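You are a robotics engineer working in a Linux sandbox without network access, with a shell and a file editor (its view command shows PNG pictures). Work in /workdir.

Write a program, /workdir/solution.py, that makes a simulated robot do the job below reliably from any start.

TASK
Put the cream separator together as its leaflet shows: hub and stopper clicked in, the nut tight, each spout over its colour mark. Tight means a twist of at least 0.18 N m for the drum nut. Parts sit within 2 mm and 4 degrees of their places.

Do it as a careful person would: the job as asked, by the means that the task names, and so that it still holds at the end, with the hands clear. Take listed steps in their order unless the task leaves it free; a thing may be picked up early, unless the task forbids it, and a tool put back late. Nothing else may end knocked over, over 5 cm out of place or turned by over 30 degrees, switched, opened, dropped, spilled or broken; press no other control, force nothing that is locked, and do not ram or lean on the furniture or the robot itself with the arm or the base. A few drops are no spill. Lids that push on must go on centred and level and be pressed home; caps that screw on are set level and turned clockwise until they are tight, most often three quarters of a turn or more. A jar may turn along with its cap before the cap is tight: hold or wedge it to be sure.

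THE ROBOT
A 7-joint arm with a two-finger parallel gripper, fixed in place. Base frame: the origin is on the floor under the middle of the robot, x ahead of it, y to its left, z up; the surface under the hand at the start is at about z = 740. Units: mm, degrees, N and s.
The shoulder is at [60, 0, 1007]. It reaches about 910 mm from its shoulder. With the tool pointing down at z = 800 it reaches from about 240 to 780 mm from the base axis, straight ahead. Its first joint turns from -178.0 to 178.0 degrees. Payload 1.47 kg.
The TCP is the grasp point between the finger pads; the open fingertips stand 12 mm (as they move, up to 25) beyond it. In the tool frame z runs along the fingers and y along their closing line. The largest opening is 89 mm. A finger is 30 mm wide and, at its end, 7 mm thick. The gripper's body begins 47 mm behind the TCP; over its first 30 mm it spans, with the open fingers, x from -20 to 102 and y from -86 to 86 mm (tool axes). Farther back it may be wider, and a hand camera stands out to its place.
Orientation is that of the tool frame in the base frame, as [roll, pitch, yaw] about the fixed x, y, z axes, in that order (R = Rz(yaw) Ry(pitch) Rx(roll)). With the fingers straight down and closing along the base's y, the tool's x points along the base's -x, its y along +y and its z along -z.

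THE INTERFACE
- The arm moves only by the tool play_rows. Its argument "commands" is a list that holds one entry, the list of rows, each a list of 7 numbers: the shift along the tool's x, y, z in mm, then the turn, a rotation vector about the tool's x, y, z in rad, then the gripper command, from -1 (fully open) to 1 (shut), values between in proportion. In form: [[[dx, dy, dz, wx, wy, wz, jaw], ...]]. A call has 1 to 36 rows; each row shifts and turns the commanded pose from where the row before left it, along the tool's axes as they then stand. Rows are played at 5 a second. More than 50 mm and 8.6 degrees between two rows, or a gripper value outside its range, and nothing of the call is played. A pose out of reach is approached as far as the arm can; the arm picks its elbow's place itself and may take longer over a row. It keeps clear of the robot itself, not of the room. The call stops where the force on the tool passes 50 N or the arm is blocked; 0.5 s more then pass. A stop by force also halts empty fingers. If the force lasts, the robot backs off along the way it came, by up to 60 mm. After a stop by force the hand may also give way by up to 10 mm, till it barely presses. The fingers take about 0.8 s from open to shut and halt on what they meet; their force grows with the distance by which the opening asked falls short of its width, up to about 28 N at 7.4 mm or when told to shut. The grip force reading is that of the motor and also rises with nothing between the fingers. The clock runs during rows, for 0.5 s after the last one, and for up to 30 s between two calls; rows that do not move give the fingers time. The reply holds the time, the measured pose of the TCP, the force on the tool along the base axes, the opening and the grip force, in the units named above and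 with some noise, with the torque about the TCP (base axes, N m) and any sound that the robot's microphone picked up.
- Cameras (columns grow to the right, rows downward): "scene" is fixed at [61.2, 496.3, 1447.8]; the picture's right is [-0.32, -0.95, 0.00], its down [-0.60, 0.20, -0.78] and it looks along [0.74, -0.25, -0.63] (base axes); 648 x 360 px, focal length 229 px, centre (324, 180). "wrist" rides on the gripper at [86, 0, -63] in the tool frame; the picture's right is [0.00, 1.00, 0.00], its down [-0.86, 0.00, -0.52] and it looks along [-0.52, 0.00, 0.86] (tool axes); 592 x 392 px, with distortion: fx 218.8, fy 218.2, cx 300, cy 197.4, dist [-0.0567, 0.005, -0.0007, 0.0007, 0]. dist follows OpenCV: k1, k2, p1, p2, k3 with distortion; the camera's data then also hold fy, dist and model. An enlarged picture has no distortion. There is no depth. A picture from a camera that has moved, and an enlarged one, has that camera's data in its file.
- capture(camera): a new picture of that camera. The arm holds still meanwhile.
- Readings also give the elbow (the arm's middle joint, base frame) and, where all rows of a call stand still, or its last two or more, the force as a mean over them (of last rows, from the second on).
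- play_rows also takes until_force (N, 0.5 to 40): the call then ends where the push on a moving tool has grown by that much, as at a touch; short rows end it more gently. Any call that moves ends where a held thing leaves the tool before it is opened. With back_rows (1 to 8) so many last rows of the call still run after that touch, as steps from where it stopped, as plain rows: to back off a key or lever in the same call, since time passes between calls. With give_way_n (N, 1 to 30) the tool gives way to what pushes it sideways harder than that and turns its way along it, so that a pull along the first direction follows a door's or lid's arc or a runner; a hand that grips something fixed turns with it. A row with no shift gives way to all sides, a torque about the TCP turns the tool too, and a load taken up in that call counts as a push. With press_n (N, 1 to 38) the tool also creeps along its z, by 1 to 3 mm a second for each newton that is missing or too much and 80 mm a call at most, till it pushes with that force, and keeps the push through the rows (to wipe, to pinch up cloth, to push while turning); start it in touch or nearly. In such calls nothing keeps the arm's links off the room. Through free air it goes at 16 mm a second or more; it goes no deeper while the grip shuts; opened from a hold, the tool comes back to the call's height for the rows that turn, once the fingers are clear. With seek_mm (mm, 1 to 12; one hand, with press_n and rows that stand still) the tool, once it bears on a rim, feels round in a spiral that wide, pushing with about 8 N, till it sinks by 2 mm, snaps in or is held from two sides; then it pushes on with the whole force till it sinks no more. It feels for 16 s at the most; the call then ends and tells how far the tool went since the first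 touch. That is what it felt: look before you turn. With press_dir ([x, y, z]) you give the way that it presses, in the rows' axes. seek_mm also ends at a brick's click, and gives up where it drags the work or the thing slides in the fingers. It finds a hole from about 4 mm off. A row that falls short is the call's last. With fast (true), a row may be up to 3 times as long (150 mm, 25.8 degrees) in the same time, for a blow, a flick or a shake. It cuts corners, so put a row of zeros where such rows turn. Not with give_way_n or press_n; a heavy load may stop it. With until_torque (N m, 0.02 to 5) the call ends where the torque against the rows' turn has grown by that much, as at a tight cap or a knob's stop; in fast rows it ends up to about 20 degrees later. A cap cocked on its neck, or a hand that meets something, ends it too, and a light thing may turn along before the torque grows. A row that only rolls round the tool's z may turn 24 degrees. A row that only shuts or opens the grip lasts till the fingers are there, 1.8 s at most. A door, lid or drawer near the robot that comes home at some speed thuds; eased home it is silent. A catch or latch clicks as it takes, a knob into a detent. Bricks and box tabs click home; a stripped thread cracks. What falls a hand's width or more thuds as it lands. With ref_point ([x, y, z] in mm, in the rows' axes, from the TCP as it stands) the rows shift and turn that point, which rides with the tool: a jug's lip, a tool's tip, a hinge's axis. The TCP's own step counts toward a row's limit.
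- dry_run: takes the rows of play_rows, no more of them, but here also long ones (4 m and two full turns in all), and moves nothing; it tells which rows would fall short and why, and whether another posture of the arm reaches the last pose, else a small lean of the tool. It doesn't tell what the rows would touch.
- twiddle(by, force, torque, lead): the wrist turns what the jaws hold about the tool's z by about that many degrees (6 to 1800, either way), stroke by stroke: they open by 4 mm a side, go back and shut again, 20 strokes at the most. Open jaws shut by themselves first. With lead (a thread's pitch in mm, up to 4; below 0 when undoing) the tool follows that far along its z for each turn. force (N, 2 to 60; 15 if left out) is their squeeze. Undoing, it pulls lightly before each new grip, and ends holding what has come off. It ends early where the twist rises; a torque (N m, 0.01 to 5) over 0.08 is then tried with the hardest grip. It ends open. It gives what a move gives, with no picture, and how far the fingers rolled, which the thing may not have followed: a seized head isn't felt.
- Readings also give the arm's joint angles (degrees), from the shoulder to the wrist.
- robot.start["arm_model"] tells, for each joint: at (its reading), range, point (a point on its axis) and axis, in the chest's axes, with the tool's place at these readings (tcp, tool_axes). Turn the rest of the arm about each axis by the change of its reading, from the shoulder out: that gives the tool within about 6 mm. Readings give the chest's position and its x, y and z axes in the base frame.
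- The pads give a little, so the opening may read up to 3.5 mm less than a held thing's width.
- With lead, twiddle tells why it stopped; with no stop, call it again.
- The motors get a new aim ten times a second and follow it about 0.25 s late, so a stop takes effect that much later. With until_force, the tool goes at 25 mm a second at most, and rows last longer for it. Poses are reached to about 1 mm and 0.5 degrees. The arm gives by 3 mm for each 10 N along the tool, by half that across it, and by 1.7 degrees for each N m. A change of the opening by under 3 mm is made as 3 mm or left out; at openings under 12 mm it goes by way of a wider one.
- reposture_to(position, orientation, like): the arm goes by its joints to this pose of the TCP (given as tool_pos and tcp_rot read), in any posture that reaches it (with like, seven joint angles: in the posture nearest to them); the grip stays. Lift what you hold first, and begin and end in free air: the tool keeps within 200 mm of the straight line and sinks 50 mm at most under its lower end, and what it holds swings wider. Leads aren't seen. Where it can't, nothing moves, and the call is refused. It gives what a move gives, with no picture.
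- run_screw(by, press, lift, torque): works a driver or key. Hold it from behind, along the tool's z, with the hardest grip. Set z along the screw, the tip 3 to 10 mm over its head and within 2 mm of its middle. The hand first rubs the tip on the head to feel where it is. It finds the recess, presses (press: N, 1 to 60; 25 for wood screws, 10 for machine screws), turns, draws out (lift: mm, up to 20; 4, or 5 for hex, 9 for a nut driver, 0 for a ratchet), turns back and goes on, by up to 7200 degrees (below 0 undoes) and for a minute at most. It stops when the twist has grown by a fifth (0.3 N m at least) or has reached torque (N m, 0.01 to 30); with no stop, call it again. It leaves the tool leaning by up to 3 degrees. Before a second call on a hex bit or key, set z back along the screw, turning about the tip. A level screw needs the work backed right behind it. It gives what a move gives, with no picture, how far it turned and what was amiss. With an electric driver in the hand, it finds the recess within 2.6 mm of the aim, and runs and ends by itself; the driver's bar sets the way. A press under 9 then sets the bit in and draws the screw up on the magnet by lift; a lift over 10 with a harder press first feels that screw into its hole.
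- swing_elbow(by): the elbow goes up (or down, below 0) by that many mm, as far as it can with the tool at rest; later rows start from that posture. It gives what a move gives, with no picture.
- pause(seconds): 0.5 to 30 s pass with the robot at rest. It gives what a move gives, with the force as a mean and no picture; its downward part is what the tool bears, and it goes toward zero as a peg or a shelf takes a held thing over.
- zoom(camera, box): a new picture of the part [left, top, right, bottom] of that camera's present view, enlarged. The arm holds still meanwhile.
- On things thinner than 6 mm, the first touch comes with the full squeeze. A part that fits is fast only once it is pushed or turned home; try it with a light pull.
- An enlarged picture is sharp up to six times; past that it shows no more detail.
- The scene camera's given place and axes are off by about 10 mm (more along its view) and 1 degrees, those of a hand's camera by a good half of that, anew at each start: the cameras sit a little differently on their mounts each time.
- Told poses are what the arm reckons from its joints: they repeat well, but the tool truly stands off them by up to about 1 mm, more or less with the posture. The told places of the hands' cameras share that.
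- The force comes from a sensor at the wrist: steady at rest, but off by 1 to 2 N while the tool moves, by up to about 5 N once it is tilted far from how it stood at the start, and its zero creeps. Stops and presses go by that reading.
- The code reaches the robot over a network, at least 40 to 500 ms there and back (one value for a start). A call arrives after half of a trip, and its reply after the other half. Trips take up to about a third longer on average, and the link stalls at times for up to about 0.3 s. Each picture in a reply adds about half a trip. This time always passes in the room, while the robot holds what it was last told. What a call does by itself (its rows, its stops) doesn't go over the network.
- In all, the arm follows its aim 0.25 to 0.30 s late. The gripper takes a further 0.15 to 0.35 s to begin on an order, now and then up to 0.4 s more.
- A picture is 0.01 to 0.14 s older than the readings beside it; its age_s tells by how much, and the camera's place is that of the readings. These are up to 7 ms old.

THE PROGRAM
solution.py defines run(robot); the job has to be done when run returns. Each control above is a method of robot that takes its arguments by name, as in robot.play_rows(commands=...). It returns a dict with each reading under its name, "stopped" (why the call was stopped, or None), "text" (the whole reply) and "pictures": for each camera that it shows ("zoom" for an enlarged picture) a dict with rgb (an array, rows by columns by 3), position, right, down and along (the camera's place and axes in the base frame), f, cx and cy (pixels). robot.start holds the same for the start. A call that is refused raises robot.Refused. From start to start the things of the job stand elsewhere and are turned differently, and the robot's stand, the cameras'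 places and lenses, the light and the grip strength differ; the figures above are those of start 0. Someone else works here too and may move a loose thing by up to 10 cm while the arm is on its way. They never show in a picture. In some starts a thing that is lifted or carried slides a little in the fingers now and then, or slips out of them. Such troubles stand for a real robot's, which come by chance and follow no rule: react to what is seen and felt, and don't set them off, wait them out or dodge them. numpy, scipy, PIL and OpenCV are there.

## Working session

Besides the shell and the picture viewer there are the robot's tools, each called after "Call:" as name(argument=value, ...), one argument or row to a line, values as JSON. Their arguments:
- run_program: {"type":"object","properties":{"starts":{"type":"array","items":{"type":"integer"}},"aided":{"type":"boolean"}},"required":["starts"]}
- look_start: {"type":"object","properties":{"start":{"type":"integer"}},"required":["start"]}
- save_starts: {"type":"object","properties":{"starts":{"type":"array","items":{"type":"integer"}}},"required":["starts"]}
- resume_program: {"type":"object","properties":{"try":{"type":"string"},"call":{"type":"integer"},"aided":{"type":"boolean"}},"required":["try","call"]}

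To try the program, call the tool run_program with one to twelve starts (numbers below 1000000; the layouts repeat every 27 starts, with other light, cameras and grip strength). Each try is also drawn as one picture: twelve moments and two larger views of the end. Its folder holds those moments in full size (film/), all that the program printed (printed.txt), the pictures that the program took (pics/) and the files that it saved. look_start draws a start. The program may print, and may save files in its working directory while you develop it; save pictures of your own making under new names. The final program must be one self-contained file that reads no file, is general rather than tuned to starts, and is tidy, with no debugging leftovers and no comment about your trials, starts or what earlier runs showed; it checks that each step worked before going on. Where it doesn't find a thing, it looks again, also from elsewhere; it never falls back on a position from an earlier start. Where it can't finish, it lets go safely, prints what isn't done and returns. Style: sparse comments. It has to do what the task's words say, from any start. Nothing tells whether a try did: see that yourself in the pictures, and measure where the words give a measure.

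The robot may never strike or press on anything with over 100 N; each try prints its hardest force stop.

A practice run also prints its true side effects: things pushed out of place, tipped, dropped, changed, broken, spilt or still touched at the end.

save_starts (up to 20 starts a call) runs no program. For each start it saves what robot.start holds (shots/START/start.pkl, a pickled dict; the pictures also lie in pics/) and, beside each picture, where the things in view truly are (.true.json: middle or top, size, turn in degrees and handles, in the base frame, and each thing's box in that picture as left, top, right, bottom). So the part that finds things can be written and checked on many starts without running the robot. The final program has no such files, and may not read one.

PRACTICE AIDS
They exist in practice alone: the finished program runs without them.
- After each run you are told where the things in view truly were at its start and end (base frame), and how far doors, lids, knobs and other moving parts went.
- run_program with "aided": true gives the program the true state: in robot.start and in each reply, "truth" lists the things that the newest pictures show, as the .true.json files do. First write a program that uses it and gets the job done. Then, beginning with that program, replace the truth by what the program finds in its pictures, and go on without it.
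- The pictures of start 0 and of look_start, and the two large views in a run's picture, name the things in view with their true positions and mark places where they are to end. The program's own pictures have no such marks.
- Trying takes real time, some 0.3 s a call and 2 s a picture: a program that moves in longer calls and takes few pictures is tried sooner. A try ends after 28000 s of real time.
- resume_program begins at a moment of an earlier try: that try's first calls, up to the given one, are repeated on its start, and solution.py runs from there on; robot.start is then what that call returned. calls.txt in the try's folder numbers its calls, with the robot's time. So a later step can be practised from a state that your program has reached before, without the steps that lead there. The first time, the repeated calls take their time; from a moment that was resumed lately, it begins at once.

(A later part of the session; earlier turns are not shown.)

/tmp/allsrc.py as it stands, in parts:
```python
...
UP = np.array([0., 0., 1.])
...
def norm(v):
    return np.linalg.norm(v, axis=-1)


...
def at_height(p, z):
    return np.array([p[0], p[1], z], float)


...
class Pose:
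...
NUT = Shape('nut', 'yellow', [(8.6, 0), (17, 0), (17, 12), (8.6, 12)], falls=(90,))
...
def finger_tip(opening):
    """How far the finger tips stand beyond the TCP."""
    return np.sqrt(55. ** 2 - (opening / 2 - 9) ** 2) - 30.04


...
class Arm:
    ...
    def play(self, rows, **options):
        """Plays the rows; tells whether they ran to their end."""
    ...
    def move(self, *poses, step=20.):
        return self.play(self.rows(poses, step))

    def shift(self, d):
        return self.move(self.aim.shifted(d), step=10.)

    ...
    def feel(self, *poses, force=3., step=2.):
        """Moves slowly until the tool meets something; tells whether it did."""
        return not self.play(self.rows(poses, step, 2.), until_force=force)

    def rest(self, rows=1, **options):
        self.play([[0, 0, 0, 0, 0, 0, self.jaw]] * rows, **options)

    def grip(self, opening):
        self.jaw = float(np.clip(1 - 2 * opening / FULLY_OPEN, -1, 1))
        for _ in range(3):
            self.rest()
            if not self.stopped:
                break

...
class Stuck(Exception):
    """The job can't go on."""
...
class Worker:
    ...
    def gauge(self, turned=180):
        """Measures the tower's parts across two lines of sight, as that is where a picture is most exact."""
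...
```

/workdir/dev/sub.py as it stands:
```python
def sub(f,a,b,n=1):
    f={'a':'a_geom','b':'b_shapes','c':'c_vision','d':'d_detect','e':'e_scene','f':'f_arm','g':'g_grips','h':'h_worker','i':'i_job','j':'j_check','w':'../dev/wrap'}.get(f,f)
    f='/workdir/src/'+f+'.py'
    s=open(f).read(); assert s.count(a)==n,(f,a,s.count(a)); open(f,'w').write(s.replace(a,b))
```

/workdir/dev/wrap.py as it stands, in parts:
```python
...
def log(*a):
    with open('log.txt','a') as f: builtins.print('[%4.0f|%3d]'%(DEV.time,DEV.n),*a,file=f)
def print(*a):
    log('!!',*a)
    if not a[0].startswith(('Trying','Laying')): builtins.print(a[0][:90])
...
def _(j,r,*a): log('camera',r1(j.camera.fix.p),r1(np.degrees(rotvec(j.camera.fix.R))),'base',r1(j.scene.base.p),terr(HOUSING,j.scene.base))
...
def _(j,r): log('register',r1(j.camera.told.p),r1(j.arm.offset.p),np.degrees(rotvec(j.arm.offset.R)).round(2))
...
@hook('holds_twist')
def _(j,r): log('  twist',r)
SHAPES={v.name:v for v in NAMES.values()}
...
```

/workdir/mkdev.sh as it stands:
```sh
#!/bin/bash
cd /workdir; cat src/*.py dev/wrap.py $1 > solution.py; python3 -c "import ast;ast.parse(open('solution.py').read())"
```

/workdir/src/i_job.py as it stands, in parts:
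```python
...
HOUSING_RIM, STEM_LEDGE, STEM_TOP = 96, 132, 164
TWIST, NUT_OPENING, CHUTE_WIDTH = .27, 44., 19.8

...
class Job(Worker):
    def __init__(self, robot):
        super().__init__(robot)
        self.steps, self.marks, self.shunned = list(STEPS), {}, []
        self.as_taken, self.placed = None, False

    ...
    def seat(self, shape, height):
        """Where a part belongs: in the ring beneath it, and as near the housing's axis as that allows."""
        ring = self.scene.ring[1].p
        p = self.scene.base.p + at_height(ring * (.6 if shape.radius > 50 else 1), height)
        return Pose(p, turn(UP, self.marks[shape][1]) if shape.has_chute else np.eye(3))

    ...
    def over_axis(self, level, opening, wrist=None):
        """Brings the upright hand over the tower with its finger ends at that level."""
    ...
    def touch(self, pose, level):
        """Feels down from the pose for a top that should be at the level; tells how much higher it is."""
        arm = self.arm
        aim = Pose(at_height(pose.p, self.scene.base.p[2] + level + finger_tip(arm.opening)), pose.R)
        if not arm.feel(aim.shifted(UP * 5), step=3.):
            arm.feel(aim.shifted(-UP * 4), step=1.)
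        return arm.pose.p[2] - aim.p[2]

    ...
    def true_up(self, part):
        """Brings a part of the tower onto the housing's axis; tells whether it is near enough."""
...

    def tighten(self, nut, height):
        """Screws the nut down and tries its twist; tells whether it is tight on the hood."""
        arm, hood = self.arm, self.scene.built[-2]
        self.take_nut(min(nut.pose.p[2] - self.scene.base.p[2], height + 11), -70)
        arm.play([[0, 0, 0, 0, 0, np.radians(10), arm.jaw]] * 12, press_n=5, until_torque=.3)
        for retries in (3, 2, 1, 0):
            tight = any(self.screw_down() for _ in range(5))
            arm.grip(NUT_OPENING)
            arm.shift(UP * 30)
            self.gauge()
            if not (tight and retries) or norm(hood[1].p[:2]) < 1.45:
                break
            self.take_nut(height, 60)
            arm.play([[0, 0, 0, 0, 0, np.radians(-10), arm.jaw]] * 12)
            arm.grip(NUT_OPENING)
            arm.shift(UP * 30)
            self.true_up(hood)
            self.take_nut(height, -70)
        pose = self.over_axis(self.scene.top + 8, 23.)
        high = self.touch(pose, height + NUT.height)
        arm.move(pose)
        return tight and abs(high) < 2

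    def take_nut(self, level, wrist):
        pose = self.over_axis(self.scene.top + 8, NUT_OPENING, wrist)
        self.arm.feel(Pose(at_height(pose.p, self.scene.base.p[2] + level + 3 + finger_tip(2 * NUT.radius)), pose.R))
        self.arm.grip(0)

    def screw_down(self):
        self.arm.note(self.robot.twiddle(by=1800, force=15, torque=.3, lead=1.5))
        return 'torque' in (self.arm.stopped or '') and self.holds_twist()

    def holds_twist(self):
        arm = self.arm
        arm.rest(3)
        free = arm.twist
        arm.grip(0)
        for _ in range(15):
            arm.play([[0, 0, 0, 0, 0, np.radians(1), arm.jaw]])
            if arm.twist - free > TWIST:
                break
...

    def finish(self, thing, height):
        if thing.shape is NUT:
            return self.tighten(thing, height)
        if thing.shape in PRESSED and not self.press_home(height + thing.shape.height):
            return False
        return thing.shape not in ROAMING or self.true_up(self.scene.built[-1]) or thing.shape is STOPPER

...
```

View /tmp/m.png

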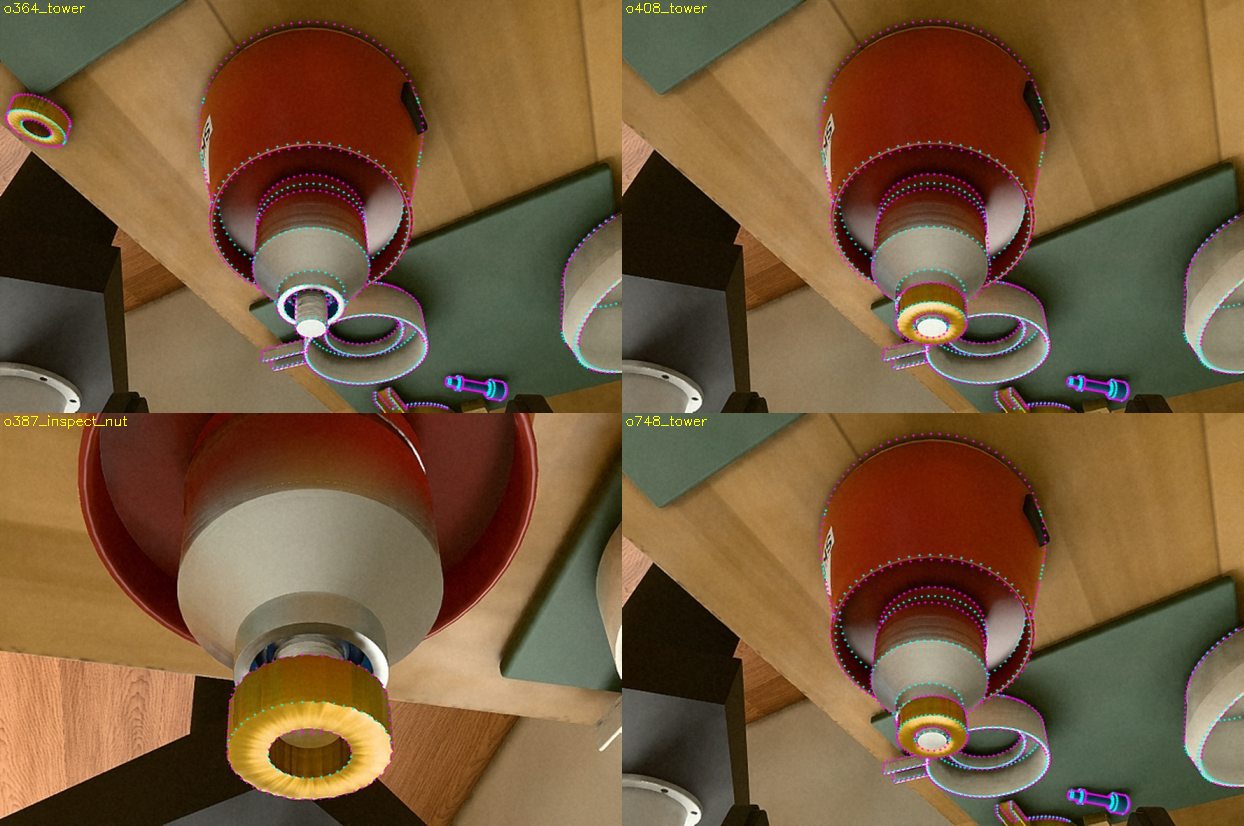

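```bash
cd /workdir && cat > /tmp/e.py <<'E'
from sub import sub
s=open('/workdir/src/i_job.py').read()
a=s.index('    def tighten(self, nut, height):'); b=s.index('    def finish(self, thing, height):')
s=s[:a]+'''    def tighten(self, nut, height):
        """Screws the nut down and tries its twist; tells whether it is tight on the hood."""
        arm = self.arm
        self.take_nut(min(nut.pose.p[2] - self.scene.base.p[2], height + 11), -70)
        arm.play([[0, 0, 0, 0, 0, np.radians(10), arm.jaw]] * 12, press_n=5, until_torque=.3)
        tight = any(self.seat_nut(height) and self.holds_twist(height) for _ in range(2))
        pose = self.over_axis(self.scene.top + 8, 23.)
        high = self.touch(pose, height + NUT.height)
        arm.move(pose)
        return tight and abs(high) < 2

    def seat_nut(self, height):
        """Runs the nut down lightly, so that it can be eased again if it drags the hood aside."""
        arm, hood = self.arm, self.scene.built[-2]
        for limit in (1.2, 1.2, 1.4, 1.6, np.inf):
            down = any(self.screw_down() for _ in range(5))
            self.leave_nut()
            self.gauge()
            if not down or norm(hood[1].p[:2]) < limit:
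                return down
            self.take_nut(height, 60)
            arm.play([[0, 0, 0, 0, 0, np.radians(-10), arm.jaw]] * 12)
            self.leave_nut()
            self.true_up(hood)
            self.take_nut(height, -70)

    def take_nut(self, level, wrist):
        pose = self.over_axis(self.scene.top + 8, NUT_OPENING, wrist)
        self.arm.feel(Pose(at_height(pose.p, self.scene.base.p[2] + level + 3 + finger_tip(2 * NUT.radius)), pose.R))
        self.arm.rest(3)
        self.idle_twist = self.arm.twist
        self.arm.grip(0)

    def leave_nut(self):
        self.arm.grip(NUT_OPENING)
        self.arm.shift(UP * 30)

    def screw_down(self):
        self.arm.note(self.robot.twiddle(by=1800, force=8, lead=1.5))
        return bool(self.arm.stopped)

    def holds_twist(self, height):
        """Turns the nut on by degrees till it bears the twist."""
        arm, twists = self.arm, []
        self.take_nut(height, -70)
        while len(twists) < 40 and max(twists, default=0) < TWIST:
            arm.play([[0, 0, 0, 0, 0, np.radians(1), arm.jaw]])
            twists.append(arm.twist - self.idle_twist)
        self.leave_nut()
        return max(twists) > LEAST_TWIST

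'''+s[b:]
open('/workdir/src/i_job.py','w').write(s)
sub('i','TWIST, NUT_OPENING, CHUTE_WIDTH = .27, 44., 19.8','TWIST, LEAST_TWIST = .27, .22\nNUT_OPENING, CHUTE_WIDTH = 44., 19.8')
sub('i','self.as_taken, self.placed = None, False','self.as_taken, self.placed, self.idle_twist = None, False, 0.')
sub('w',"def _(j,r): log('  twist',r)","def _(j,r,h): log('  twist',r)")
E
./py /tmp/e.py; cat > /tmp/tw.py <<'E'
RESUME='/workdir/runs/065_start34/state364.pkl'
def tweak(j):
    note=j.arm.note
    def n2(reply):
        note(reply)
        if 20<reply['grip_width']<52 and abs(reply['tool_pos'][2]-917)<6: log('      T',reply['wrist_torque'],'g',reply['grasp_force'],'w',reply['grip_width'],'yaw',reply['tcp_rot'][2],reply['tool_pos'])
        if 'fingers rolled' in reply['text']: log(reply['text'][:400])
    j.arm.note=n2
    m=j.mount
    def m2(shape,h):
        m(shape,h); j.gauge()
        for k in range(3):
            j.take_nut(150,60)
            for i in range(8): j.arm.play([[0,0,0,0,0,np.radians(-1.5),j.arm.jaw]])
            j.arm.play([[0,0,0,0,0,np.radians(-10),j.arm.jaw]]*12)
            j.leave_nut(); j.true_up(j.scene.built[-2]); j.take_nut(150,-70); j.seat_nut(150); j.holds_twist(150); j.gauge()
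        raise Stuck('test over')
    j.mount=m2
E
./mkdev.sh /tmp/tw.py
```

```text
(no output)
```

Call:
resume_program(
  try="065_start34",
  call=364,
  aided=true,
)

```text
start 34: the program ran to its end; ended at 1607 s after 223 calls; force stops 0; side effects: none; picture: runs/066_start34/film.png
truly, at the start (base frame, mm): separator housing middle [313.0, 419.0, 790.0], turned -44.0 degrees; rubber gasket middle [93.0, 532.0, 760.0], turned -48.0 degrees; cone disc middle [-38.0, 692.0, 759.0], turned 78.0 degrees; cone disc middle [108.0, 662.0, 767.0], turned -48.0 degrees; cone disc middle [166.0, 599.0, 767.0], turned -48.0 degrees; cone disc middle [224.0, 535.0, 767.0], turned -48.0 degrees; cone disc middle [58.0, 487.0, 758.0], turned -5.0 degrees; long necked disc middle [34.0, 595.0, 770.0], turned -48.0 degrees; drum hood middle [239.0, 682.0, 777.0], turned -48.0 degrees; skim milk spout middle [392.0, 235.0, 771.0], turned -44.0 degrees; cream spout middle [539.0, 80.0, 771.0], turned -134.0 degrees; float chamber middle [190.0, 792.0, 766.0], turned 123.0 degrees; hollow float middle [715.0, 282.0, 756.0], turned -124.0 degrees; milk bowl middle [603.0, 399.0, 782.0], turned -54.0 degrees; drum hub middle [308.0, 645.0, 770.0], turned 168.0 degrees; drum nut middle [138.0, 394.0, 751.0], turned 55.0 degrees
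truly, at the end (base frame, mm): separator housing middle [313.0, 419.0, 790.0], turned -44.0 degrees; rubber gasket middle [313.0, 419.0, 834.0], turned 172.0 degrees; drum hood middle [314.0, 418.0, 863.0], turned -68.0 degrees; skim milk spout middle [392.0, 235.0, 771.0], turned -44.0 degrees; cream spout middle [539.0, 80.0, 771.0], turned -134.0 degrees; float chamber middle [190.0, 792.0, 766.0], turned 123.0 degrees; hollow float middle [715.0, 282.0, 756.0], turned -124.0 degrees; milk bowl middle [603.0, 399.0, 782.0], turned -54.0 degrees; drum hub middle [313.0, 419.0, 864.0], turned -12.0 degrees; drum nut middle [313.0, 419.0, 896.0], turned 28.0 degrees; milk stopper middle [579.0, 179.0, 760.0], turned -177.0 degrees; drum board middle [145.0, 637.0, 758.0], turned -48.0 degrees
Stopped: test over. Not done: nut, skim milk spout, cream spout, float chamber, float, mil
```

```bash
cd /workdir && dev/lg 066_start34 | cut -c1-170 | grep -v "tower True" | head -170
```

```text
[0] plan nut cost 4.8 w 34 lean 24 tool tilt 6 [138.7,385.4,774.1]
[3] confirm nut moved 0.5 0.84 err [0.3,-0.5,-0.5] tilt 20.3/20
[7] gripped w 33.8 reach 7 short 0.7
[10] held 0.69 shift [-0.9,0.0,0.4] turn 0.4 err [0.5,-2.3,-1.2] tilt 0.3/0
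[12] held 0.73 shift [-0.4,0.0,0.4] turn 0.8 err [-0.7,-2.8,-1.0] tilt 0.5/0
[20] lowered True [[-0.4,0.4,12.7],[1.0,1.1,13.0],[-1.0,-1.0,8.4]] F [0.7,0.1,0.2] w 33.8
[23] inspect True 0.87 [-1.2,-1.4,7.8] err [-0.0,-2.6,-1.7] tilt 0.2/0 views 1
[32] . twiddle 32 ['fingers rolled: 990.0','strokes: 7'] [313.1,418.6,920.1] F [0.7,0.4,-0.5] w 50.9 
[32] T [-0.05,0.1,0.01] g 0.1 w 50.9 yaw -90.5 [313.1,418.6,920.1]
[32] time_s: 1024.4
tool_pos: [313.1,418.6,920.1]
tcp_rot: [-179.0,0.2,-90.5]
wrist_force: [0.7,0.4,-0.5]
mean force: [0.75,0.35,-0.38]
wrist_torque: [-0.05,0.1,0.01]
grip_width: 50.9
grasp_force: 0.1
joint angles: [38.9,6.5,20.9,117.9,-3.7,55.5,152.3]
elbow: [112.1,65.9,1293.0]
chest position: [0.1,0.2,1006.9]
chest axes: [[1.0,0.0,0.0],[0.0,1.0,0.0],[0.0,0.0,1.0]]
fingers 
[33] . twiddle 33 ['fingers rolled: 900.0','strokes: 6'] [313.4,418.6,916.6] F [0.9,1.0,0.2] w 50.9 
[33] T [-0.16,0.14,0.0] g 0.1 w 50.9 yaw -90.9 [313.4,418.6,916.6]
[33] time_s: 1085.6
tool_pos: [313.4,418.6,916.6]
tcp_rot: [179.7,-0.1,-90.9]
wrist_force: [0.9,1.0,0.2]
mean force: [0.92,1.05,0.11]
wrist_torque: [-0.16,0.14,0.0]
grip_width: 50.9
grasp_force: 0.1
joint angles: [39.5,7.3,19.9,117.2,-2.8,56.2,151.8]
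elbow: [114.8,69.0,1291.1]
chest position: [0.1,0.2,1006.9]
chest axes: [[1.0,0.0,0.0],[0.0,1.0,0.0],[0.0,0.0,1.0]]
fingers ro
[34] . twiddle 34 it turns too hard,or the strokes slip,at about 0.51 N m ['fingers rolled: 211.0','strokes: 5'] [313.5,419.1,916.8] F [1.2,
[34] T [-0.05,0.19,0.0] g 0.0 w 50.9 yaw 57.1 [313.5,419.1,916.8]
[34] time_s: 1127.7
tool_pos: [313.5,419.1,916.8]
tcp_rot: [179.9,0.1,57.1]
wrist_force: [1.2,0.3,-0.4]
mean force: [1.13,0.35,-0.4]
wrist_torque: [-0.05,0.19,0.0]
grip_width: 50.9
grasp_force: 0.0
joint angles: [30.7,7.8,29.2,117.2,-4.7,56.1,5.2]
elbow: [120.0,66.1,1291.0]
chest position: [0.1,0.2,1006.9]
chest axes: [[1.0,0.0,0.0],[0.0,1.0,0.0],[0.0,0.0,1.0]]
fingers rolle
[35] T [-0.05,0.21,0.0] g 0.0 w 44.1 yaw 57.1 [313.5,419.1,916.8]
[41] gauge [(-43,39),(46,39)] err [1.3,-1.1,-0.4] hood +0.2-0.5
[46] T [-0.09,0.19,0.0] g 0.0 w 44.5 yaw 119.8 [313.5,418.6,916.7]
[47] T [-0.09,0.19,0.0] g 0.0 w 44.5 yaw 119.8 [313.6,418.7,917.1]
[48] T [-0.09,0.2,0.0] g 27.6 w 33.8 yaw 119.8 [313.4,418.6,917.1]
[49] T [-0.12,0.19,0.27] g 27.5 w 33.8 yaw 119.8 [313.4,418.6,917.1]
[50] T [-0.08,0.25,0.0] g 0.1 w 44.1 yaw 118.8 [313.4,418.6,917.1]
[51] twist True
[56] touch 162.0 +0.6
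[57] == MOUNTED nut 150 call 57
[62] gauge [(-43,39),(46,39)] err [1.4,-1.1,-0.4] hood +0.2-0.6
[67] T [-0.08,0.24,0.01] g 0.1 w 44.1 yaw 0.0 [314.1,418.3,917.3]
[68] T [-0.06,0.23,0.01] g 0.0 w 44.1 yaw 0.0 [314.2,418.4,917.4]
[69] T [-0.04,0.2,0.0] g 27.5 w 33.8 yaw -0.1 [313.5,419.0,917.5]
[70] T [-0.07,0.23,-0.34] g 28.0 w 33.8 yaw 0.8 [313.7,419.0,917.5]
[71] T [-0.01,0.21,-0.32] g 28.1 w 33.8 yaw 2.5 [313.8,419.0,917.5]
[72] T [-0.09,0.18,-0.31] g 28.0 w 33.8 yaw 4.0 [313.9,419.1,917.5]
[73] T [-0.15,0.18,-0.29] g 27.7 w 33.8 yaw 5.3 [314.0,419.1,917.5]
[74] T [-0.14,0.17,-0.25] g 27.7 w 33.8 yaw 6.9 [314.2,419.0,917.3]
[75] T [-0.13,0.17,-0.22] g 28.0 w 33.8 yaw 8.6 [314.2,419.0,917.3]
[76] T [-0.09,0.17,-0.15] g 27.6 w 33.4 yaw 10.4 [313.8,418.9,917.3]
[77] T [-0.12,0.16,-0.14] g 28.4 w 33.4 yaw 11.7 [313.9,419.0,917.3]
[78] T [-0.18,0.21,-0.38] g 27.6 w 33.4 yaw 131.3 [313.9,418.4,917.5]
[79] T [-0.15,0.17,0.0] g 0.1 w 44.1 yaw 132.0 [313.9,418.5,917.6]
[85] gauge [(-43,39),(47,39)] err [1.5,-1.0,-0.4] hood +0.2-0.5
[90] T [-0.13,0.21,0.02] g 0.2 w 43.7 yaw 119.9 [314.1,419.0,917.2]
[91] T [-0.13,0.2,0.01] g 0.0 w 43.7 yaw 119.9 [314.1,419.0,917.4]
[92] T [-0.07,0.12,0.02] g 27.9 w 33.8 yaw 119.9 [313.6,418.7,917.3]
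[93] . twiddle 93 it turns too hard,or the strokes slip,at about 0.49 N m ['fingers rolled: 35.0','strokes: 4'] [313.4,418.7,917.4] F [0.9,0
[93] T [-0.12,0.15,0.01] g 0.1 w 51.3 yaw 143.6 [313.4,418.7,917.4]
[93] time_s: 1271.8
tool_pos: [313.4,418.7,917.4]
tcp_rot: [-179.8,0.0,143.6]
wrist_force: [0.9,0.7,-0.3]
mean force: [1.06,0.6,-0.36]
wrist_torque: [-0.12,0.15,0.01]
grip_width: 51.3
grasp_force: 0.1
joint angles: [24.7,8.4,35.5,117.1,-5.8,56.4,-80.4]
elbow: [124.0,63.0,1291.0]
chest position: [0.1,0.2,1006.9]
chest axes: [[1.0,0.0,0.0],[0.0,1.0,0.0],[0.0,0.0,1.0]]
fingers 
[94] T [-0.12,0.15,0.01] g 0.1 w 44.1 yaw 143.6 [313.4,418.7,917.4]
[100] gauge [(-43,39),(46,39)] err [1.4,-1.0,-0.4] hood +0.2-0.5
[105] T [-0.15,0.15,0.01] g 0.0 w 43.7 yaw 119.9 [314.1,418.7,916.9]
[106] T [-0.15,0.16,0.01] g 0.0 w 43.7 yaw 119.9 [314.2,418.7,917.2]
[107] T [-0.19,0.21,0.03] g 27.9 w 33.8 yaw 119.9 [313.6,418.3,917.2]
[108] T [-0.13,0.14,0.39] g 27.8 w 33.8 yaw 119.6 [313.6,418.4,917.2]
[109] T [-0.16,0.15,0.02] g 0.1 w 44.1 yaw 119.0 [313.6,418.4,917.3]
[110] twist True
[115] gauge [(-43,39),(46,39)] err [1.3,-1.2,-0.4] hood +0.2-0.4
[120] T [-0.21,0.22,0.03] g 0.0 w 44.1 yaw 0.1 [313.7,418.7,917.2]
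[121] T [-0.22,0.21,0.03] g 0.1 w 44.1 yaw 0.1 [313.6,418.6,917.2]
[122] T [-0.15,0.22,0.01] g 28.3 w 33.8 yaw 0.1 [313.7,418.9,917.3]
[123] T [-0.18,0.18,-0.35] g 28.2 w 33.8 yaw 0.9 [313.9,418.9,917.3]
[124] T [-0.19,0.11,-0.31] g 27.5 w 33.8 yaw 2.6 [313.9,419.0,917.3]
[125] T [-0.14,0.15,-0.29] g 27.6 w 33.8 yaw 4.2 [314.0,419.0,917.3]
[126] T [-0.15,0.21,-0.28] g 27.9 w 33.8 yaw 5.5 [314.0,419.0,917.3]
[127] T [-0.13,0.15,-0.25] g 27.6 w 33.8 yaw 7.0 [314.0,419.0,917.3]
[128] T [-0.19,0.17,-0.22] g 27.8 w 33.8 yaw 8.5 [314.1,419.0,917.3]
[129] T [-0.1,0.15,-0.18] g 27.9 w 33.4 yaw 10.2 [313.7,418.9,917.3]
[130] T [-0.19,0.19,-0.12] g 27.9 w 33.4 yaw 11.6 [313.8,419.0,917.3]
[131] T [-0.2,0.23,-0.38] g 27.8 w 33.4 yaw 131.3 [314.0,418.0,917.4]
[132] T [-0.15,0.17,0.02] g 0.0 w 44.1 yaw 131.9 [313.6,418.3,917.5]
[138] gauge [(-43,39),(46,39)] err [1.5,-1.2,-0.4] hood +0.2-0.5
[143] T [-0.19,0.14,0.03] g 0.1 w 44.1 yaw 120.0 [313.8,418.8,917.5]
[144] T [-0.19,0.14,0.03] g 0.0 w 44.1 yaw 120.0 [313.8,418.8,917.4]
[145] T [-0.24,0.14,0.04] g 27.9 w 33.8 yaw 120.0 [313.5,418.6,917.5]
[146] . twiddle 146 it turns too hard,or the strokes slip,at about 0.50 N m ['fingers rolled: 28.0','strokes: 4'] [313.0,418.8,917.5] F [1.2
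[146] T [-0.21,0.21,0.03] g 0.0 w 50.9 yaw 149.9 [313.0,418.8,917.5]
[146] time_s: 1410.6
tool_pos: [313.0,418.8,917.5]
tcp_rot: [-180.0,0.2,149.9]
wrist_force: [1.2,1.2,-0.2]
mean force: [1.49,0.91,-0.09]
wrist_torque: [-0.21,0.21,0.03]
grip_width: 50.9
grasp_force: 0.0
joint angles: [26.2,8.0,34.0,117.3,-5.6,56.2,-86.9]
elbow: [122.1,62.9,1290.9]
chest position: [0.1,0.2,1006.9]
chest axes: [[1.0,0.0,0.0],[0.0,1.0,0.0],[0.0,0.0,1.0]]
fingers
[147] T [-0.2,0.19,0.03] g 0.1 w 44.1 yaw 149.9 [313.0,418.8,917.4]
[153] gauge [(-43,39),(46,39)] err [1.5,-1.1,-0.4] hood +0.3-0.5
[158] T [-0.17,0.17,0.03] g 0.0 w 44.5 yaw 120.2 [313.9,418.8,917.4]
[159] T [-0.16,0.18,0.03] g 0.1 w 44.5 yaw 120.2 [313.9,418.7,917.4]
[160] T [-0.21,0.17,0.04] g 27.9 w 33.8 yaw 120.2 [313.6,418.5,917.4]
[161] T [-0.19,0.2,0.39] g 27.7 w 33.8 yaw 119.6 [313.5,418.6,917.4]
[162] T [-0.18,0.14,0.03] g 0.1 w 44.1 yaw 119.1 [314.1,418.6,916.6]
[163] twist True
[168] gauge [(-43,39),(46,39)] err [1.3,-1.0,-0.4] hood +0.2-0.5
[173] T [-0.16,0.18,0.03] g 0.2 w 44.1 yaw 0.0 [314.2,418.6,916.7]
[174] T [-0.17,0.18,0.03] g 0.0 w 44.1 yaw 0.0 [314.2,418.6,916.8]
[175] T [-0.13,0.21,0.02] g 27.9 w 33.8 yaw 0.0 [314.2,418.9,916.9]
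[176] T [-0.16,0.17,-0.34] g 28.3 w 33.8 yaw 0.8 [314.4,418.9,916.9]
[177] T [-0.15,0.14,-0.31] g 27.9 w 33.8 yaw 2.3 [314.5,418.9,916.9]
[178] T [-0.19,0.16,-0.28] g 28.1 w 33.8 yaw 4.0 [314.6,418.9,916.9]
[179] T [-0.12,0.2,-0.26] g 28.0 w 33.8 yaw 5.6 [314.7,418.9,916.9]
[180] T [-0.1,0.2,-0.22] g 28.2 w 33.8 yaw 7.0 [314.3,418.9,916.9]
[181] T [-0.16,0.18,-0.22] g 27.6 w 33.8 yaw 8.4 [314.4,418.9,916.9]
[182] T [-0.14,0.21,-0.18] g 27.4 w 33.4 yaw 10.1 [314.5,419.0,916.9]
[183] T [-0.2,0.19,-0.12] g 27.5 w 33.4 yaw 11.7 [314.5,419.0,916.9]
[184] T [-0.19,0.15,0.0] g 28.0 w 33.4 yaw 132.4 [313.2,419.2,917.7]
[185] T [-0.19,0.2,0.03] g 0.1 w 43.7 yaw 131.9 [314.4,418.7,916.3]
[191] gauge [(-43,39),(46,39)] err [1.6,-1.2,-0.4] hood +0.2-0.5
[196] T [-0.14,0.18,0.03] g 0.0 w 44.5 yaw 120.1 [314.2,418.3,917.1]
[197] T [-0.12,0.17,0.03] g 0.0 w 44.5 yaw 120.1 [314.2,418.4,917.3]
[198] T [-0.15,0.16,0.04] g 28.0 w 33.8 yaw 120.1 [313.9,418.2,917.4]
[199] . twiddle 199 it turns too hard,or the strokes slip,at about 0.51 N m ['fingers rolled: 170.0','strokes: 5'] [313.1,419.1,917.4] F [1.
[199] T [-0.16,0.19,0.03] g 0.1 w 50.9 yaw 128.3 [313.1,419.1,917.4]
[199] time_s: 1553.9
tool_pos: [313.1,419.1,917.4]
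tcp_rot: [179.9,0.2,128.3]
wrist_force: [1.2,1.0,0.5]
mean force: [1.17,0.95,0.57]
wrist_torque: [-0.16,0.19,0.03]
```

```bash
cd /workdir && cat > /tmp/e.py <<'E'
from sub import sub
sub('i','twiddle(by=1800, force=8, lead=1.5)','twiddle(by=1800, force=8, torque=.07, lead=1.5)')
E
./py /tmp/e.py; sed -i "/fingers rolled' in reply/d" /tmp/tw.py; ./mkdev.sh /tmp/tw.py
```

```text
(no output)
```

Call:
resume_program(
  try="065_start34",
  call=364,
  aided=true,
)

```text
start 34: the program ran to its end; ended at 1586 s after 259 calls; force stops 0; side effects: none; picture: runs/067_start34/film.png
truly, at the start (base frame, mm): separator housing middle [313.0, 419.0, 790.0], turned -44.0 degrees; rubber gasket middle [93.0, 532.0, 760.0], turned -48.0 degrees; cone disc middle [-38.0, 692.0, 759.0], turned 78.0 degrees; cone disc middle [108.0, 662.0, 767.0], turned -48.0 degrees; cone disc middle [166.0, 599.0, 767.0], turned -48.0 degrees; cone disc middle [224.0, 535.0, 767.0], turned -48.0 degrees; cone disc middle [58.0, 487.0, 758.0], turned -5.0 degrees; long necked disc middle [34.0, 595.0, 770.0], turned -48.0 degrees; drum hood middle [239.0, 682.0, 777.0], turned -48.0 degrees; skim milk spout middle [392.0, 235.0, 771.0], turned -44.0 degrees; cream spout middle [539.0, 80.0, 771.0], turned -134.0 degrees; float chamber middle [190.0, 792.0, 766.0], turned 123.0 degrees; hollow float middle [715.0, 282.0, 756.0], turned -124.0 degrees; milk bowl middle [603.0, 399.0, 782.0], turned -54.0 degrees; drum hub middle [308.0, 645.0, 770.0], turned 168.0 degrees; drum nut middle [138.0, 394.0, 751.0], turned 55.0 degrees
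truly, at the end (base frame, mm): separator housing middle [313.0, 419.0, 790.0], turned -44.0 degrees; rubber gasket middle [313.0, 419.0, 834.0], turned 172.0 degrees; drum hood middle [313.0, 418.0, 863.0], turned -68.0 degrees; skim milk spout middle [392.0, 235.0, 771.0], turned -44.0 degrees; cream spout middle [539.0, 80.0, 771.0], turned -134.0 degrees; float chamber middle [190.0, 792.0, 766.0], turned 123.0 degrees; hollow float middle [715.0, 282.0, 756.0], turned -124.0 degrees; milk bowl middle [603.0, 399.0, 782.0], turned -54.0 degrees; drum hub middle [313.0, 419.0, 864.0], turned -13.0 degrees; drum nut middle [313.0, 419.0, 896.0], turned 32.0 degrees; milk stopper middle [579.0, 179.0, 760.0], turned -177.0 degrees; drum board middle [145.0, 637.0, 758.0], turned -48.0 degrees
Stopped: test over. Not done: nut, skim milk spout, cream spout, float chamber, float, mil
```

```bash
cd /workdir && dev/lg 067_start34 | cut -c1-150 | grep -v "tower True" | awk '/ T \[/{split($3,a,","); printf "%s%s/%s@%s ", $1,a[3],$7,$9; next} {print ""; print}' | grep -v '^$'
```

```text
[0] plan nut cost 4.8 w 34 lean 24 tool tilt 6 [138.7,385.4,774.1]
[3] confirm nut moved 0.8 0.84 err [0.1,-0.9,-0.5] tilt 20.0/20
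[7] gripped w 33.8 reach 7 short 0.5
[10] held 0.70 shift [-0.5,-0.0,0.5] turn 0.6 err [0.2,-1.6,-0.4] tilt 0.3/0
[12] held 0.74 shift [-0.1,-0.0,0.1] turn 0.7 err [0.1,-2.4,-1.7] tilt 0.4/0
[20] lowered True [[-0.7,0.1,12.1],[1.2,0.9,13.4],[-1.1,-1.0,8.6]] F [0.8,0.3,0.2] w 33.8
[23] inspect True 0.87 [-1.1,-1.3,7.7] err [0.1,-2.4,-1.7] tilt 0.3/0 views 1
[32] . twiddle 32 ['fingers rolled: 990.0','strokes: 7'] [313.1,419.1,920.3] F [0.9,0.5,0.2] w 50.9 
[32]0.01]/50.9@-89.9 
[33] . twiddle 33 ['fingers rolled: 900.0','strokes: 6'] [313.6,418.7,917.6] F [1.0,0.5,-0.1] w 50.9 
[33]0.0]/50.9@-90.3 
[34] . twiddle 34 the twist at the wrist rose to the torque asked for ['fingers rolled: 134.0','strokes: 3'] [312.7,418.9,917.7] F [0.7,0.8,
[34]0.0]/50.9@0.3 [35]0.0]/44.1@0.3 
[41] gauge [(-43,39),(46,39)] err [1.4,-1.1,-0.4] hood +0.0-0.5
[46]0.01]/43.7@120.1 [47]0.01]/43.7@120.1 [48]0.0]/33.4@120.0 [49]0.13]/33.4@119.3 [50]0.15]/33.4@118.4 [51]0.16]/33.4@117.5 [52]0.16]/33.4@116.2 [53]0.19]/33.4@115.5 [54]0.2]/33.4@114.3 [55]0.25]/33.1@113.4 [56]0.26]/33.1@112.4 [57]0.28]/33.1@111.4 [58]0.0]/43.7@110.9 
[59] twist True
[64] touch 162.0 +0.7
[65] == MOUNTED nut 150 call 65
[70] gauge [(-43,39),(46,39)] err [1.3,-1.1,-0.4] hood +0.1-0.6
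[75]0.01]/43.7@-0.3 [76]0.01]/43.7@-0.3 [77]0.01]/33.4@-0.3 [78]-0.23]/33.4@0.8 [79]-0.17]/33.4@2.4 [80]-0.15]/33.4@3.8 [81]-0.13]/33.4@5.4 [82]-0.11]/33.4@7.0 [83]-0.1]/33.4@8.6 [84]-0.09]/33.4@10.0 [85]-0.06]/33.4@11.7 [86]-0.02]/33.4@132.0 [87]0.0]/43.7@132.0 
[93] gauge [(-43,39),(46,39)] err [1.6,-0.9,-0.4] hood +0.0-0.6
[98]0.02]/43.7@120.2 [99]0.01]/43.7@120.1 [100]0.01]/33.8@120.2 
[101] . twiddle 101 the twist at the wrist rose to the torque asked for ['fingers rolled: 112.0','strokes: 3'] [313.5,419.0,916.6] F [1.4,0.
[101]0.01]/50.9@48.9 [102]0.01]/43.7@48.9 
[108] gauge [(-43,39),(46,39)] err [1.3,-1.1,-0.4] hood +0.1-0.6
[113]0.01]/43.7@119.9 [114]0.01]/43.7@119.9 [115]0.01]/33.1@119.9 [116]0.14]/33.1@119.5 [117]0.15]/33.1@118.1 [118]0.14]/33.1@117.4 [119]0.16]/33.1@116.6 [120]0.19]/33.1@115.3 [121]0.21]/33.1@114.6 [122]0.24]/33.1@113.4 [123]0.26]/33.1@112.4 [124]0.28]/33.1@111.5 [125]0.01]/43.7@111.0 
[126] twist True
[131] gauge [(-43,39),(46,39)] err [1.2,-1.3,-0.4] hood +0.1-0.5
[136]0.02]/44.5@0.0 [137]0.02]/44.5@0.0 [138]0.03]/33.4@0.0 [139]-0.2]/33.4@1.1 [140]-0.13]/33.4@2.8 [141]-0.14]/33.4@4.0 [142]-0.11]/33.4@5.9 [143]-0.09]/33.4@7.3 [144]-0.03]/33.4@8.9 [145]-0.03]/33.4@10.4 [146]-0.03]/33.1@11.8 [147]-0.01]/33.1@132.4 [148]0.02]/43.7@132.0 
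[154] gauge [(-43,39),(46,39)] err [1.2,-1.0,-0.4] hood +0.1-0.6
[159]0.02]/44.1@120.0 [160]0.02]/44.1@120.0 [161]0.04]/33.8@120.0 
[162] . twiddle 162 the twist at the wrist rose to the torque asked for ['fingers rolled: 87.0','strokes: 3'] [313.2,418.9,916.8] F [1.1,1.1
[162]0.03]/50.9@56.2 [163]0.02]/43.7@56.2 
[169] gauge [(-43,39),(46,39)] err [1.3,-1.2,-0.4] hood +0.1-0.5
[174]0.03]/44.5@119.9 [175]0.03]/44.5@119.9 [176]0.02]/33.4@119.9 [177]0.14]/33.4@119.1 [178]0.14]/33.4@118.2 [179]0.16]/33.4@117.4 [180]0.16]/33.4@116.4 [181]0.18]/33.4@115.3 [182]0.19]/33.4@114.3 [183]0.21]/33.4@113.4 [184]0.22]/33.4@112.5 [185]0.23]/33.4@111.2 [186]0.27]/33.4@110.6 [187]0.3]/33.4@109.6 [188]0.04]/43.7@109.0 
[189] twist True
[194] gauge [(-43,39),(46,39)] err [1.3,-1.0,-0.4] hood +0.1-0.6
[199]0.03]/44.1@0.1 [200]0.03]/44.1@0.1 [201]0.02]/33.4@0.1 [202]-0.17]/33.4@1.3 [203]-0.15]/33.4@2.5 [204]-0.11]/33.4@4.2 [205]-0.1]/33.4@5.9 [206]-0.08]/33.4@7.3 [207]-0.06]/33.4@8.7 [208]-0.05]/33.4@10.2 [209]-0.05]/33.4@11.8 [210]0.01]/33.4@132.0 [211]0.03]/43.7@132.0 
[217] gauge [(-43,39),(46,39)] err [1.5,-1.0,-0.4] hood +0.0-0.6
[222]0.03]/44.1@120.2 [223]0.03]/44.1@120.2 [224]0.04]/33.8@120.3 
[225] . twiddle 225 the twist at the wrist rose to the torque asked for ['fingers rolled: 112.0','strokes: 3'] [313.4,418.6,917.2] F [1.1,1.
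[225]0.04]/50.9@48.8 [226]0.04]/44.1@48.8 
[232] gauge [(-43,39),(46,39)] err [1.5,-1.0,-0.4] hood +0.1-0.6
[237]0.04]/43.7@119.9 [238]0.04]/43.7@119.9 [239]0.04]/33.4@119.9 [240]0.14]/33.4@119.1 [241]0.15]/33.4@118.3 [242]0.15]/33.4@117.3 [243]0.16]/33.4@116.0 [244]0.18]/33.4@115.2 [245]0.19]/33.4@114.3 [246]0.21]/33.4@113.5 [247]0.23]/33.4@112.4 [248]0.26]/33.4@111.3 [249]0.26]/33.4@110.3 [250]0.32]/33.4@109.5 [251]0.03]/43.7@108.9 
[252] twist True
[257] gauge [(-42,39),(46,39)] err [1.3,-0.9,-0.4] hood +0.1-0.6
[257] !! Stopped: test over. Not done: nut,skim milk spout,cream spout,float chamber,float,milk bowl,stopper.
[259] end,real 1334 s
```

```bash
cd /workdir && cat > /tmp/e.py <<'E'
from sub import sub
s=open('/workdir/src/i_job.py').read()
a=s.index('    def tighten(self, nut, height):'); b=s.index('    def finish(self, thing, height):')
s=s[:a]+'''    def tighten(self, nut, height):
        """Screws the nut down, over again if it drags the hood aside; tells whether it is tight on the hood."""
        arm, hood = self.arm, self.scene.built[-2]
        self.reach_nut(min(nut.pose.p[2] - self.scene.base.p[2], height + 11), -70)
        arm.grip(0)
        arm.play([[0, 0, 0, 0, 0, np.radians(10), arm.jaw]] * 12, press_n=5, until_torque=.3)
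        for allowed in (1.35, 1.35, 1.5, 1.7, np.inf):
            tight = any(self.run_down() and self.holds_twist(height) for _ in range(7))
            self.leave_nut()
            self.gauge()
            if not tight or norm(hood[1].p[:2]) < allowed:
                break
            self.reach_nut(height, 60)
            arm.grip(0)
            arm.play([[0, 0, 0, 0, 0, np.radians(-10), arm.jaw]] * 12)
            self.leave_nut()
            self.true_up(hood)
            self.reach_nut(height, -70)
        pose = self.over_axis(self.scene.top + 8, 23.)
        high = self.touch(pose, height + NUT.height)
        arm.move(pose)
        return tight and abs(high) < 2

    def reach_nut(self, level, wrist):
        pose = self.over_axis(self.scene.top + 8, NUT_OPENING, wrist)
        self.arm.feel(Pose(at_height(pose.p, self.scene.base.p[2] + level + 3 + finger_tip(2 * NUT.radius)), pose.R))

    def leave_nut(self):
        self.arm.grip(NUT_OPENING)
        self.arm.shift(UP * 30)

    def run_down(self):
        """Spins the nut with a light grip; tells whether it met its seat."""
        self.arm.note(self.robot.twiddle(by=1800, force=8, torque=.07, lead=1.5))
        return bool(self.arm.stopped)

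    def holds_twist(self, height):
        """Turns the nut on, a degree at a time, till it bears the twist."""
        arm, most = self.arm, 0.
        self.leave_nut()
        self.reach_nut(height, -70)
        arm.rest(3)
        free = arm.twist
        arm.grip(0)
        for _ in range(40):
            arm.play([[0, 0, 0, 0, 0, np.radians(1), arm.jaw]])
            most = max(most, arm.twist - free)
            if most > TWIST:
                break
        return most > LEAST_TWIST

'''+s[b:]
open('/workdir/src/i_job.py','w').write(s)
sub('i','TWIST, LEAST_TWIST = .27, .22','TWIST, LEAST_TWIST = .32, .24')
sub('i','self.as_taken, self.placed, self.idle_twist = None, False, 0.','self.as_taken, self.placed = None, False')
sub('w',"def _(j,r,h): log('  twist',r)","def _(j,r,h): log('  twist',j.arm.twist,r)")
E
./py /tmp/e.py; ./mkdev.sh
```

```text
(no output)
```

```bash
cd /workdir && cat > /tmp/e.py <<'E'
from sub import sub
sub('i','tight = any(self.run_down() and self.holds_twist(height) for _ in range(7))','tight = any((self.run_down() or runs > 1) and self.holds_twist(height) for runs in range(7))')
sub('i','force=8, torque=.07','force=10, torque=.07')
sub('i','''        arm, most = self.arm, 0.
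        self.leave_nut()''','''        arm, self.twist = self.arm, 0.
        self.leave_nut()''')
sub('i','''            most = max(most, arm.twist - free)
            if most > TWIST:
                break
        return most > LEAST_TWIST''','''            self.twist = max(self.twist, arm.twist - free)
            if self.twist > TWIST:
                break
        return self.twist > LEAST_TWIST''')
sub('i','self.as_taken, self.placed = None, False','self.as_taken, self.placed, self.twist = None, False, 0.')
sub('i','''        print('The cream separator is put together.')
''','''        off, name = max((norm(place.p[:2]), shape.name) for shape, place in job.scene.built)
        print(f'Done: the nut bears {job.twist:.2f} N m; farthest off the axis is the {name}, by {off:.1f} mm.')
''')
sub('w',"log('  twist',j.arm.twist,r)","log('  twist %.2f'%j.twist,r)")
sub('w',"a[0][:90]","a[0][:110]")
E
./py /tmp/e.py; ./mkdev.sh; cat dev/sm
```

```text
#!/bin/bash
# sm RUN...: troubles only
for r in "$@"; do for d in /workdir/runs/$r*; do echo "## $(basename $d) mounted $(grep -c MOUNTED $d/log.txt)"; grep -E '!!|FAILED|False|None|laid|pinched|search|Error|end, real|left the|thud|crack|passed|blocked' $d/log.txt | sed 's/^\[ *[0-9]*| */[/; s/, /,/g; s/  */ /g' | cut -c1-${W:-130} | head -${N:-25}; done; done
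```

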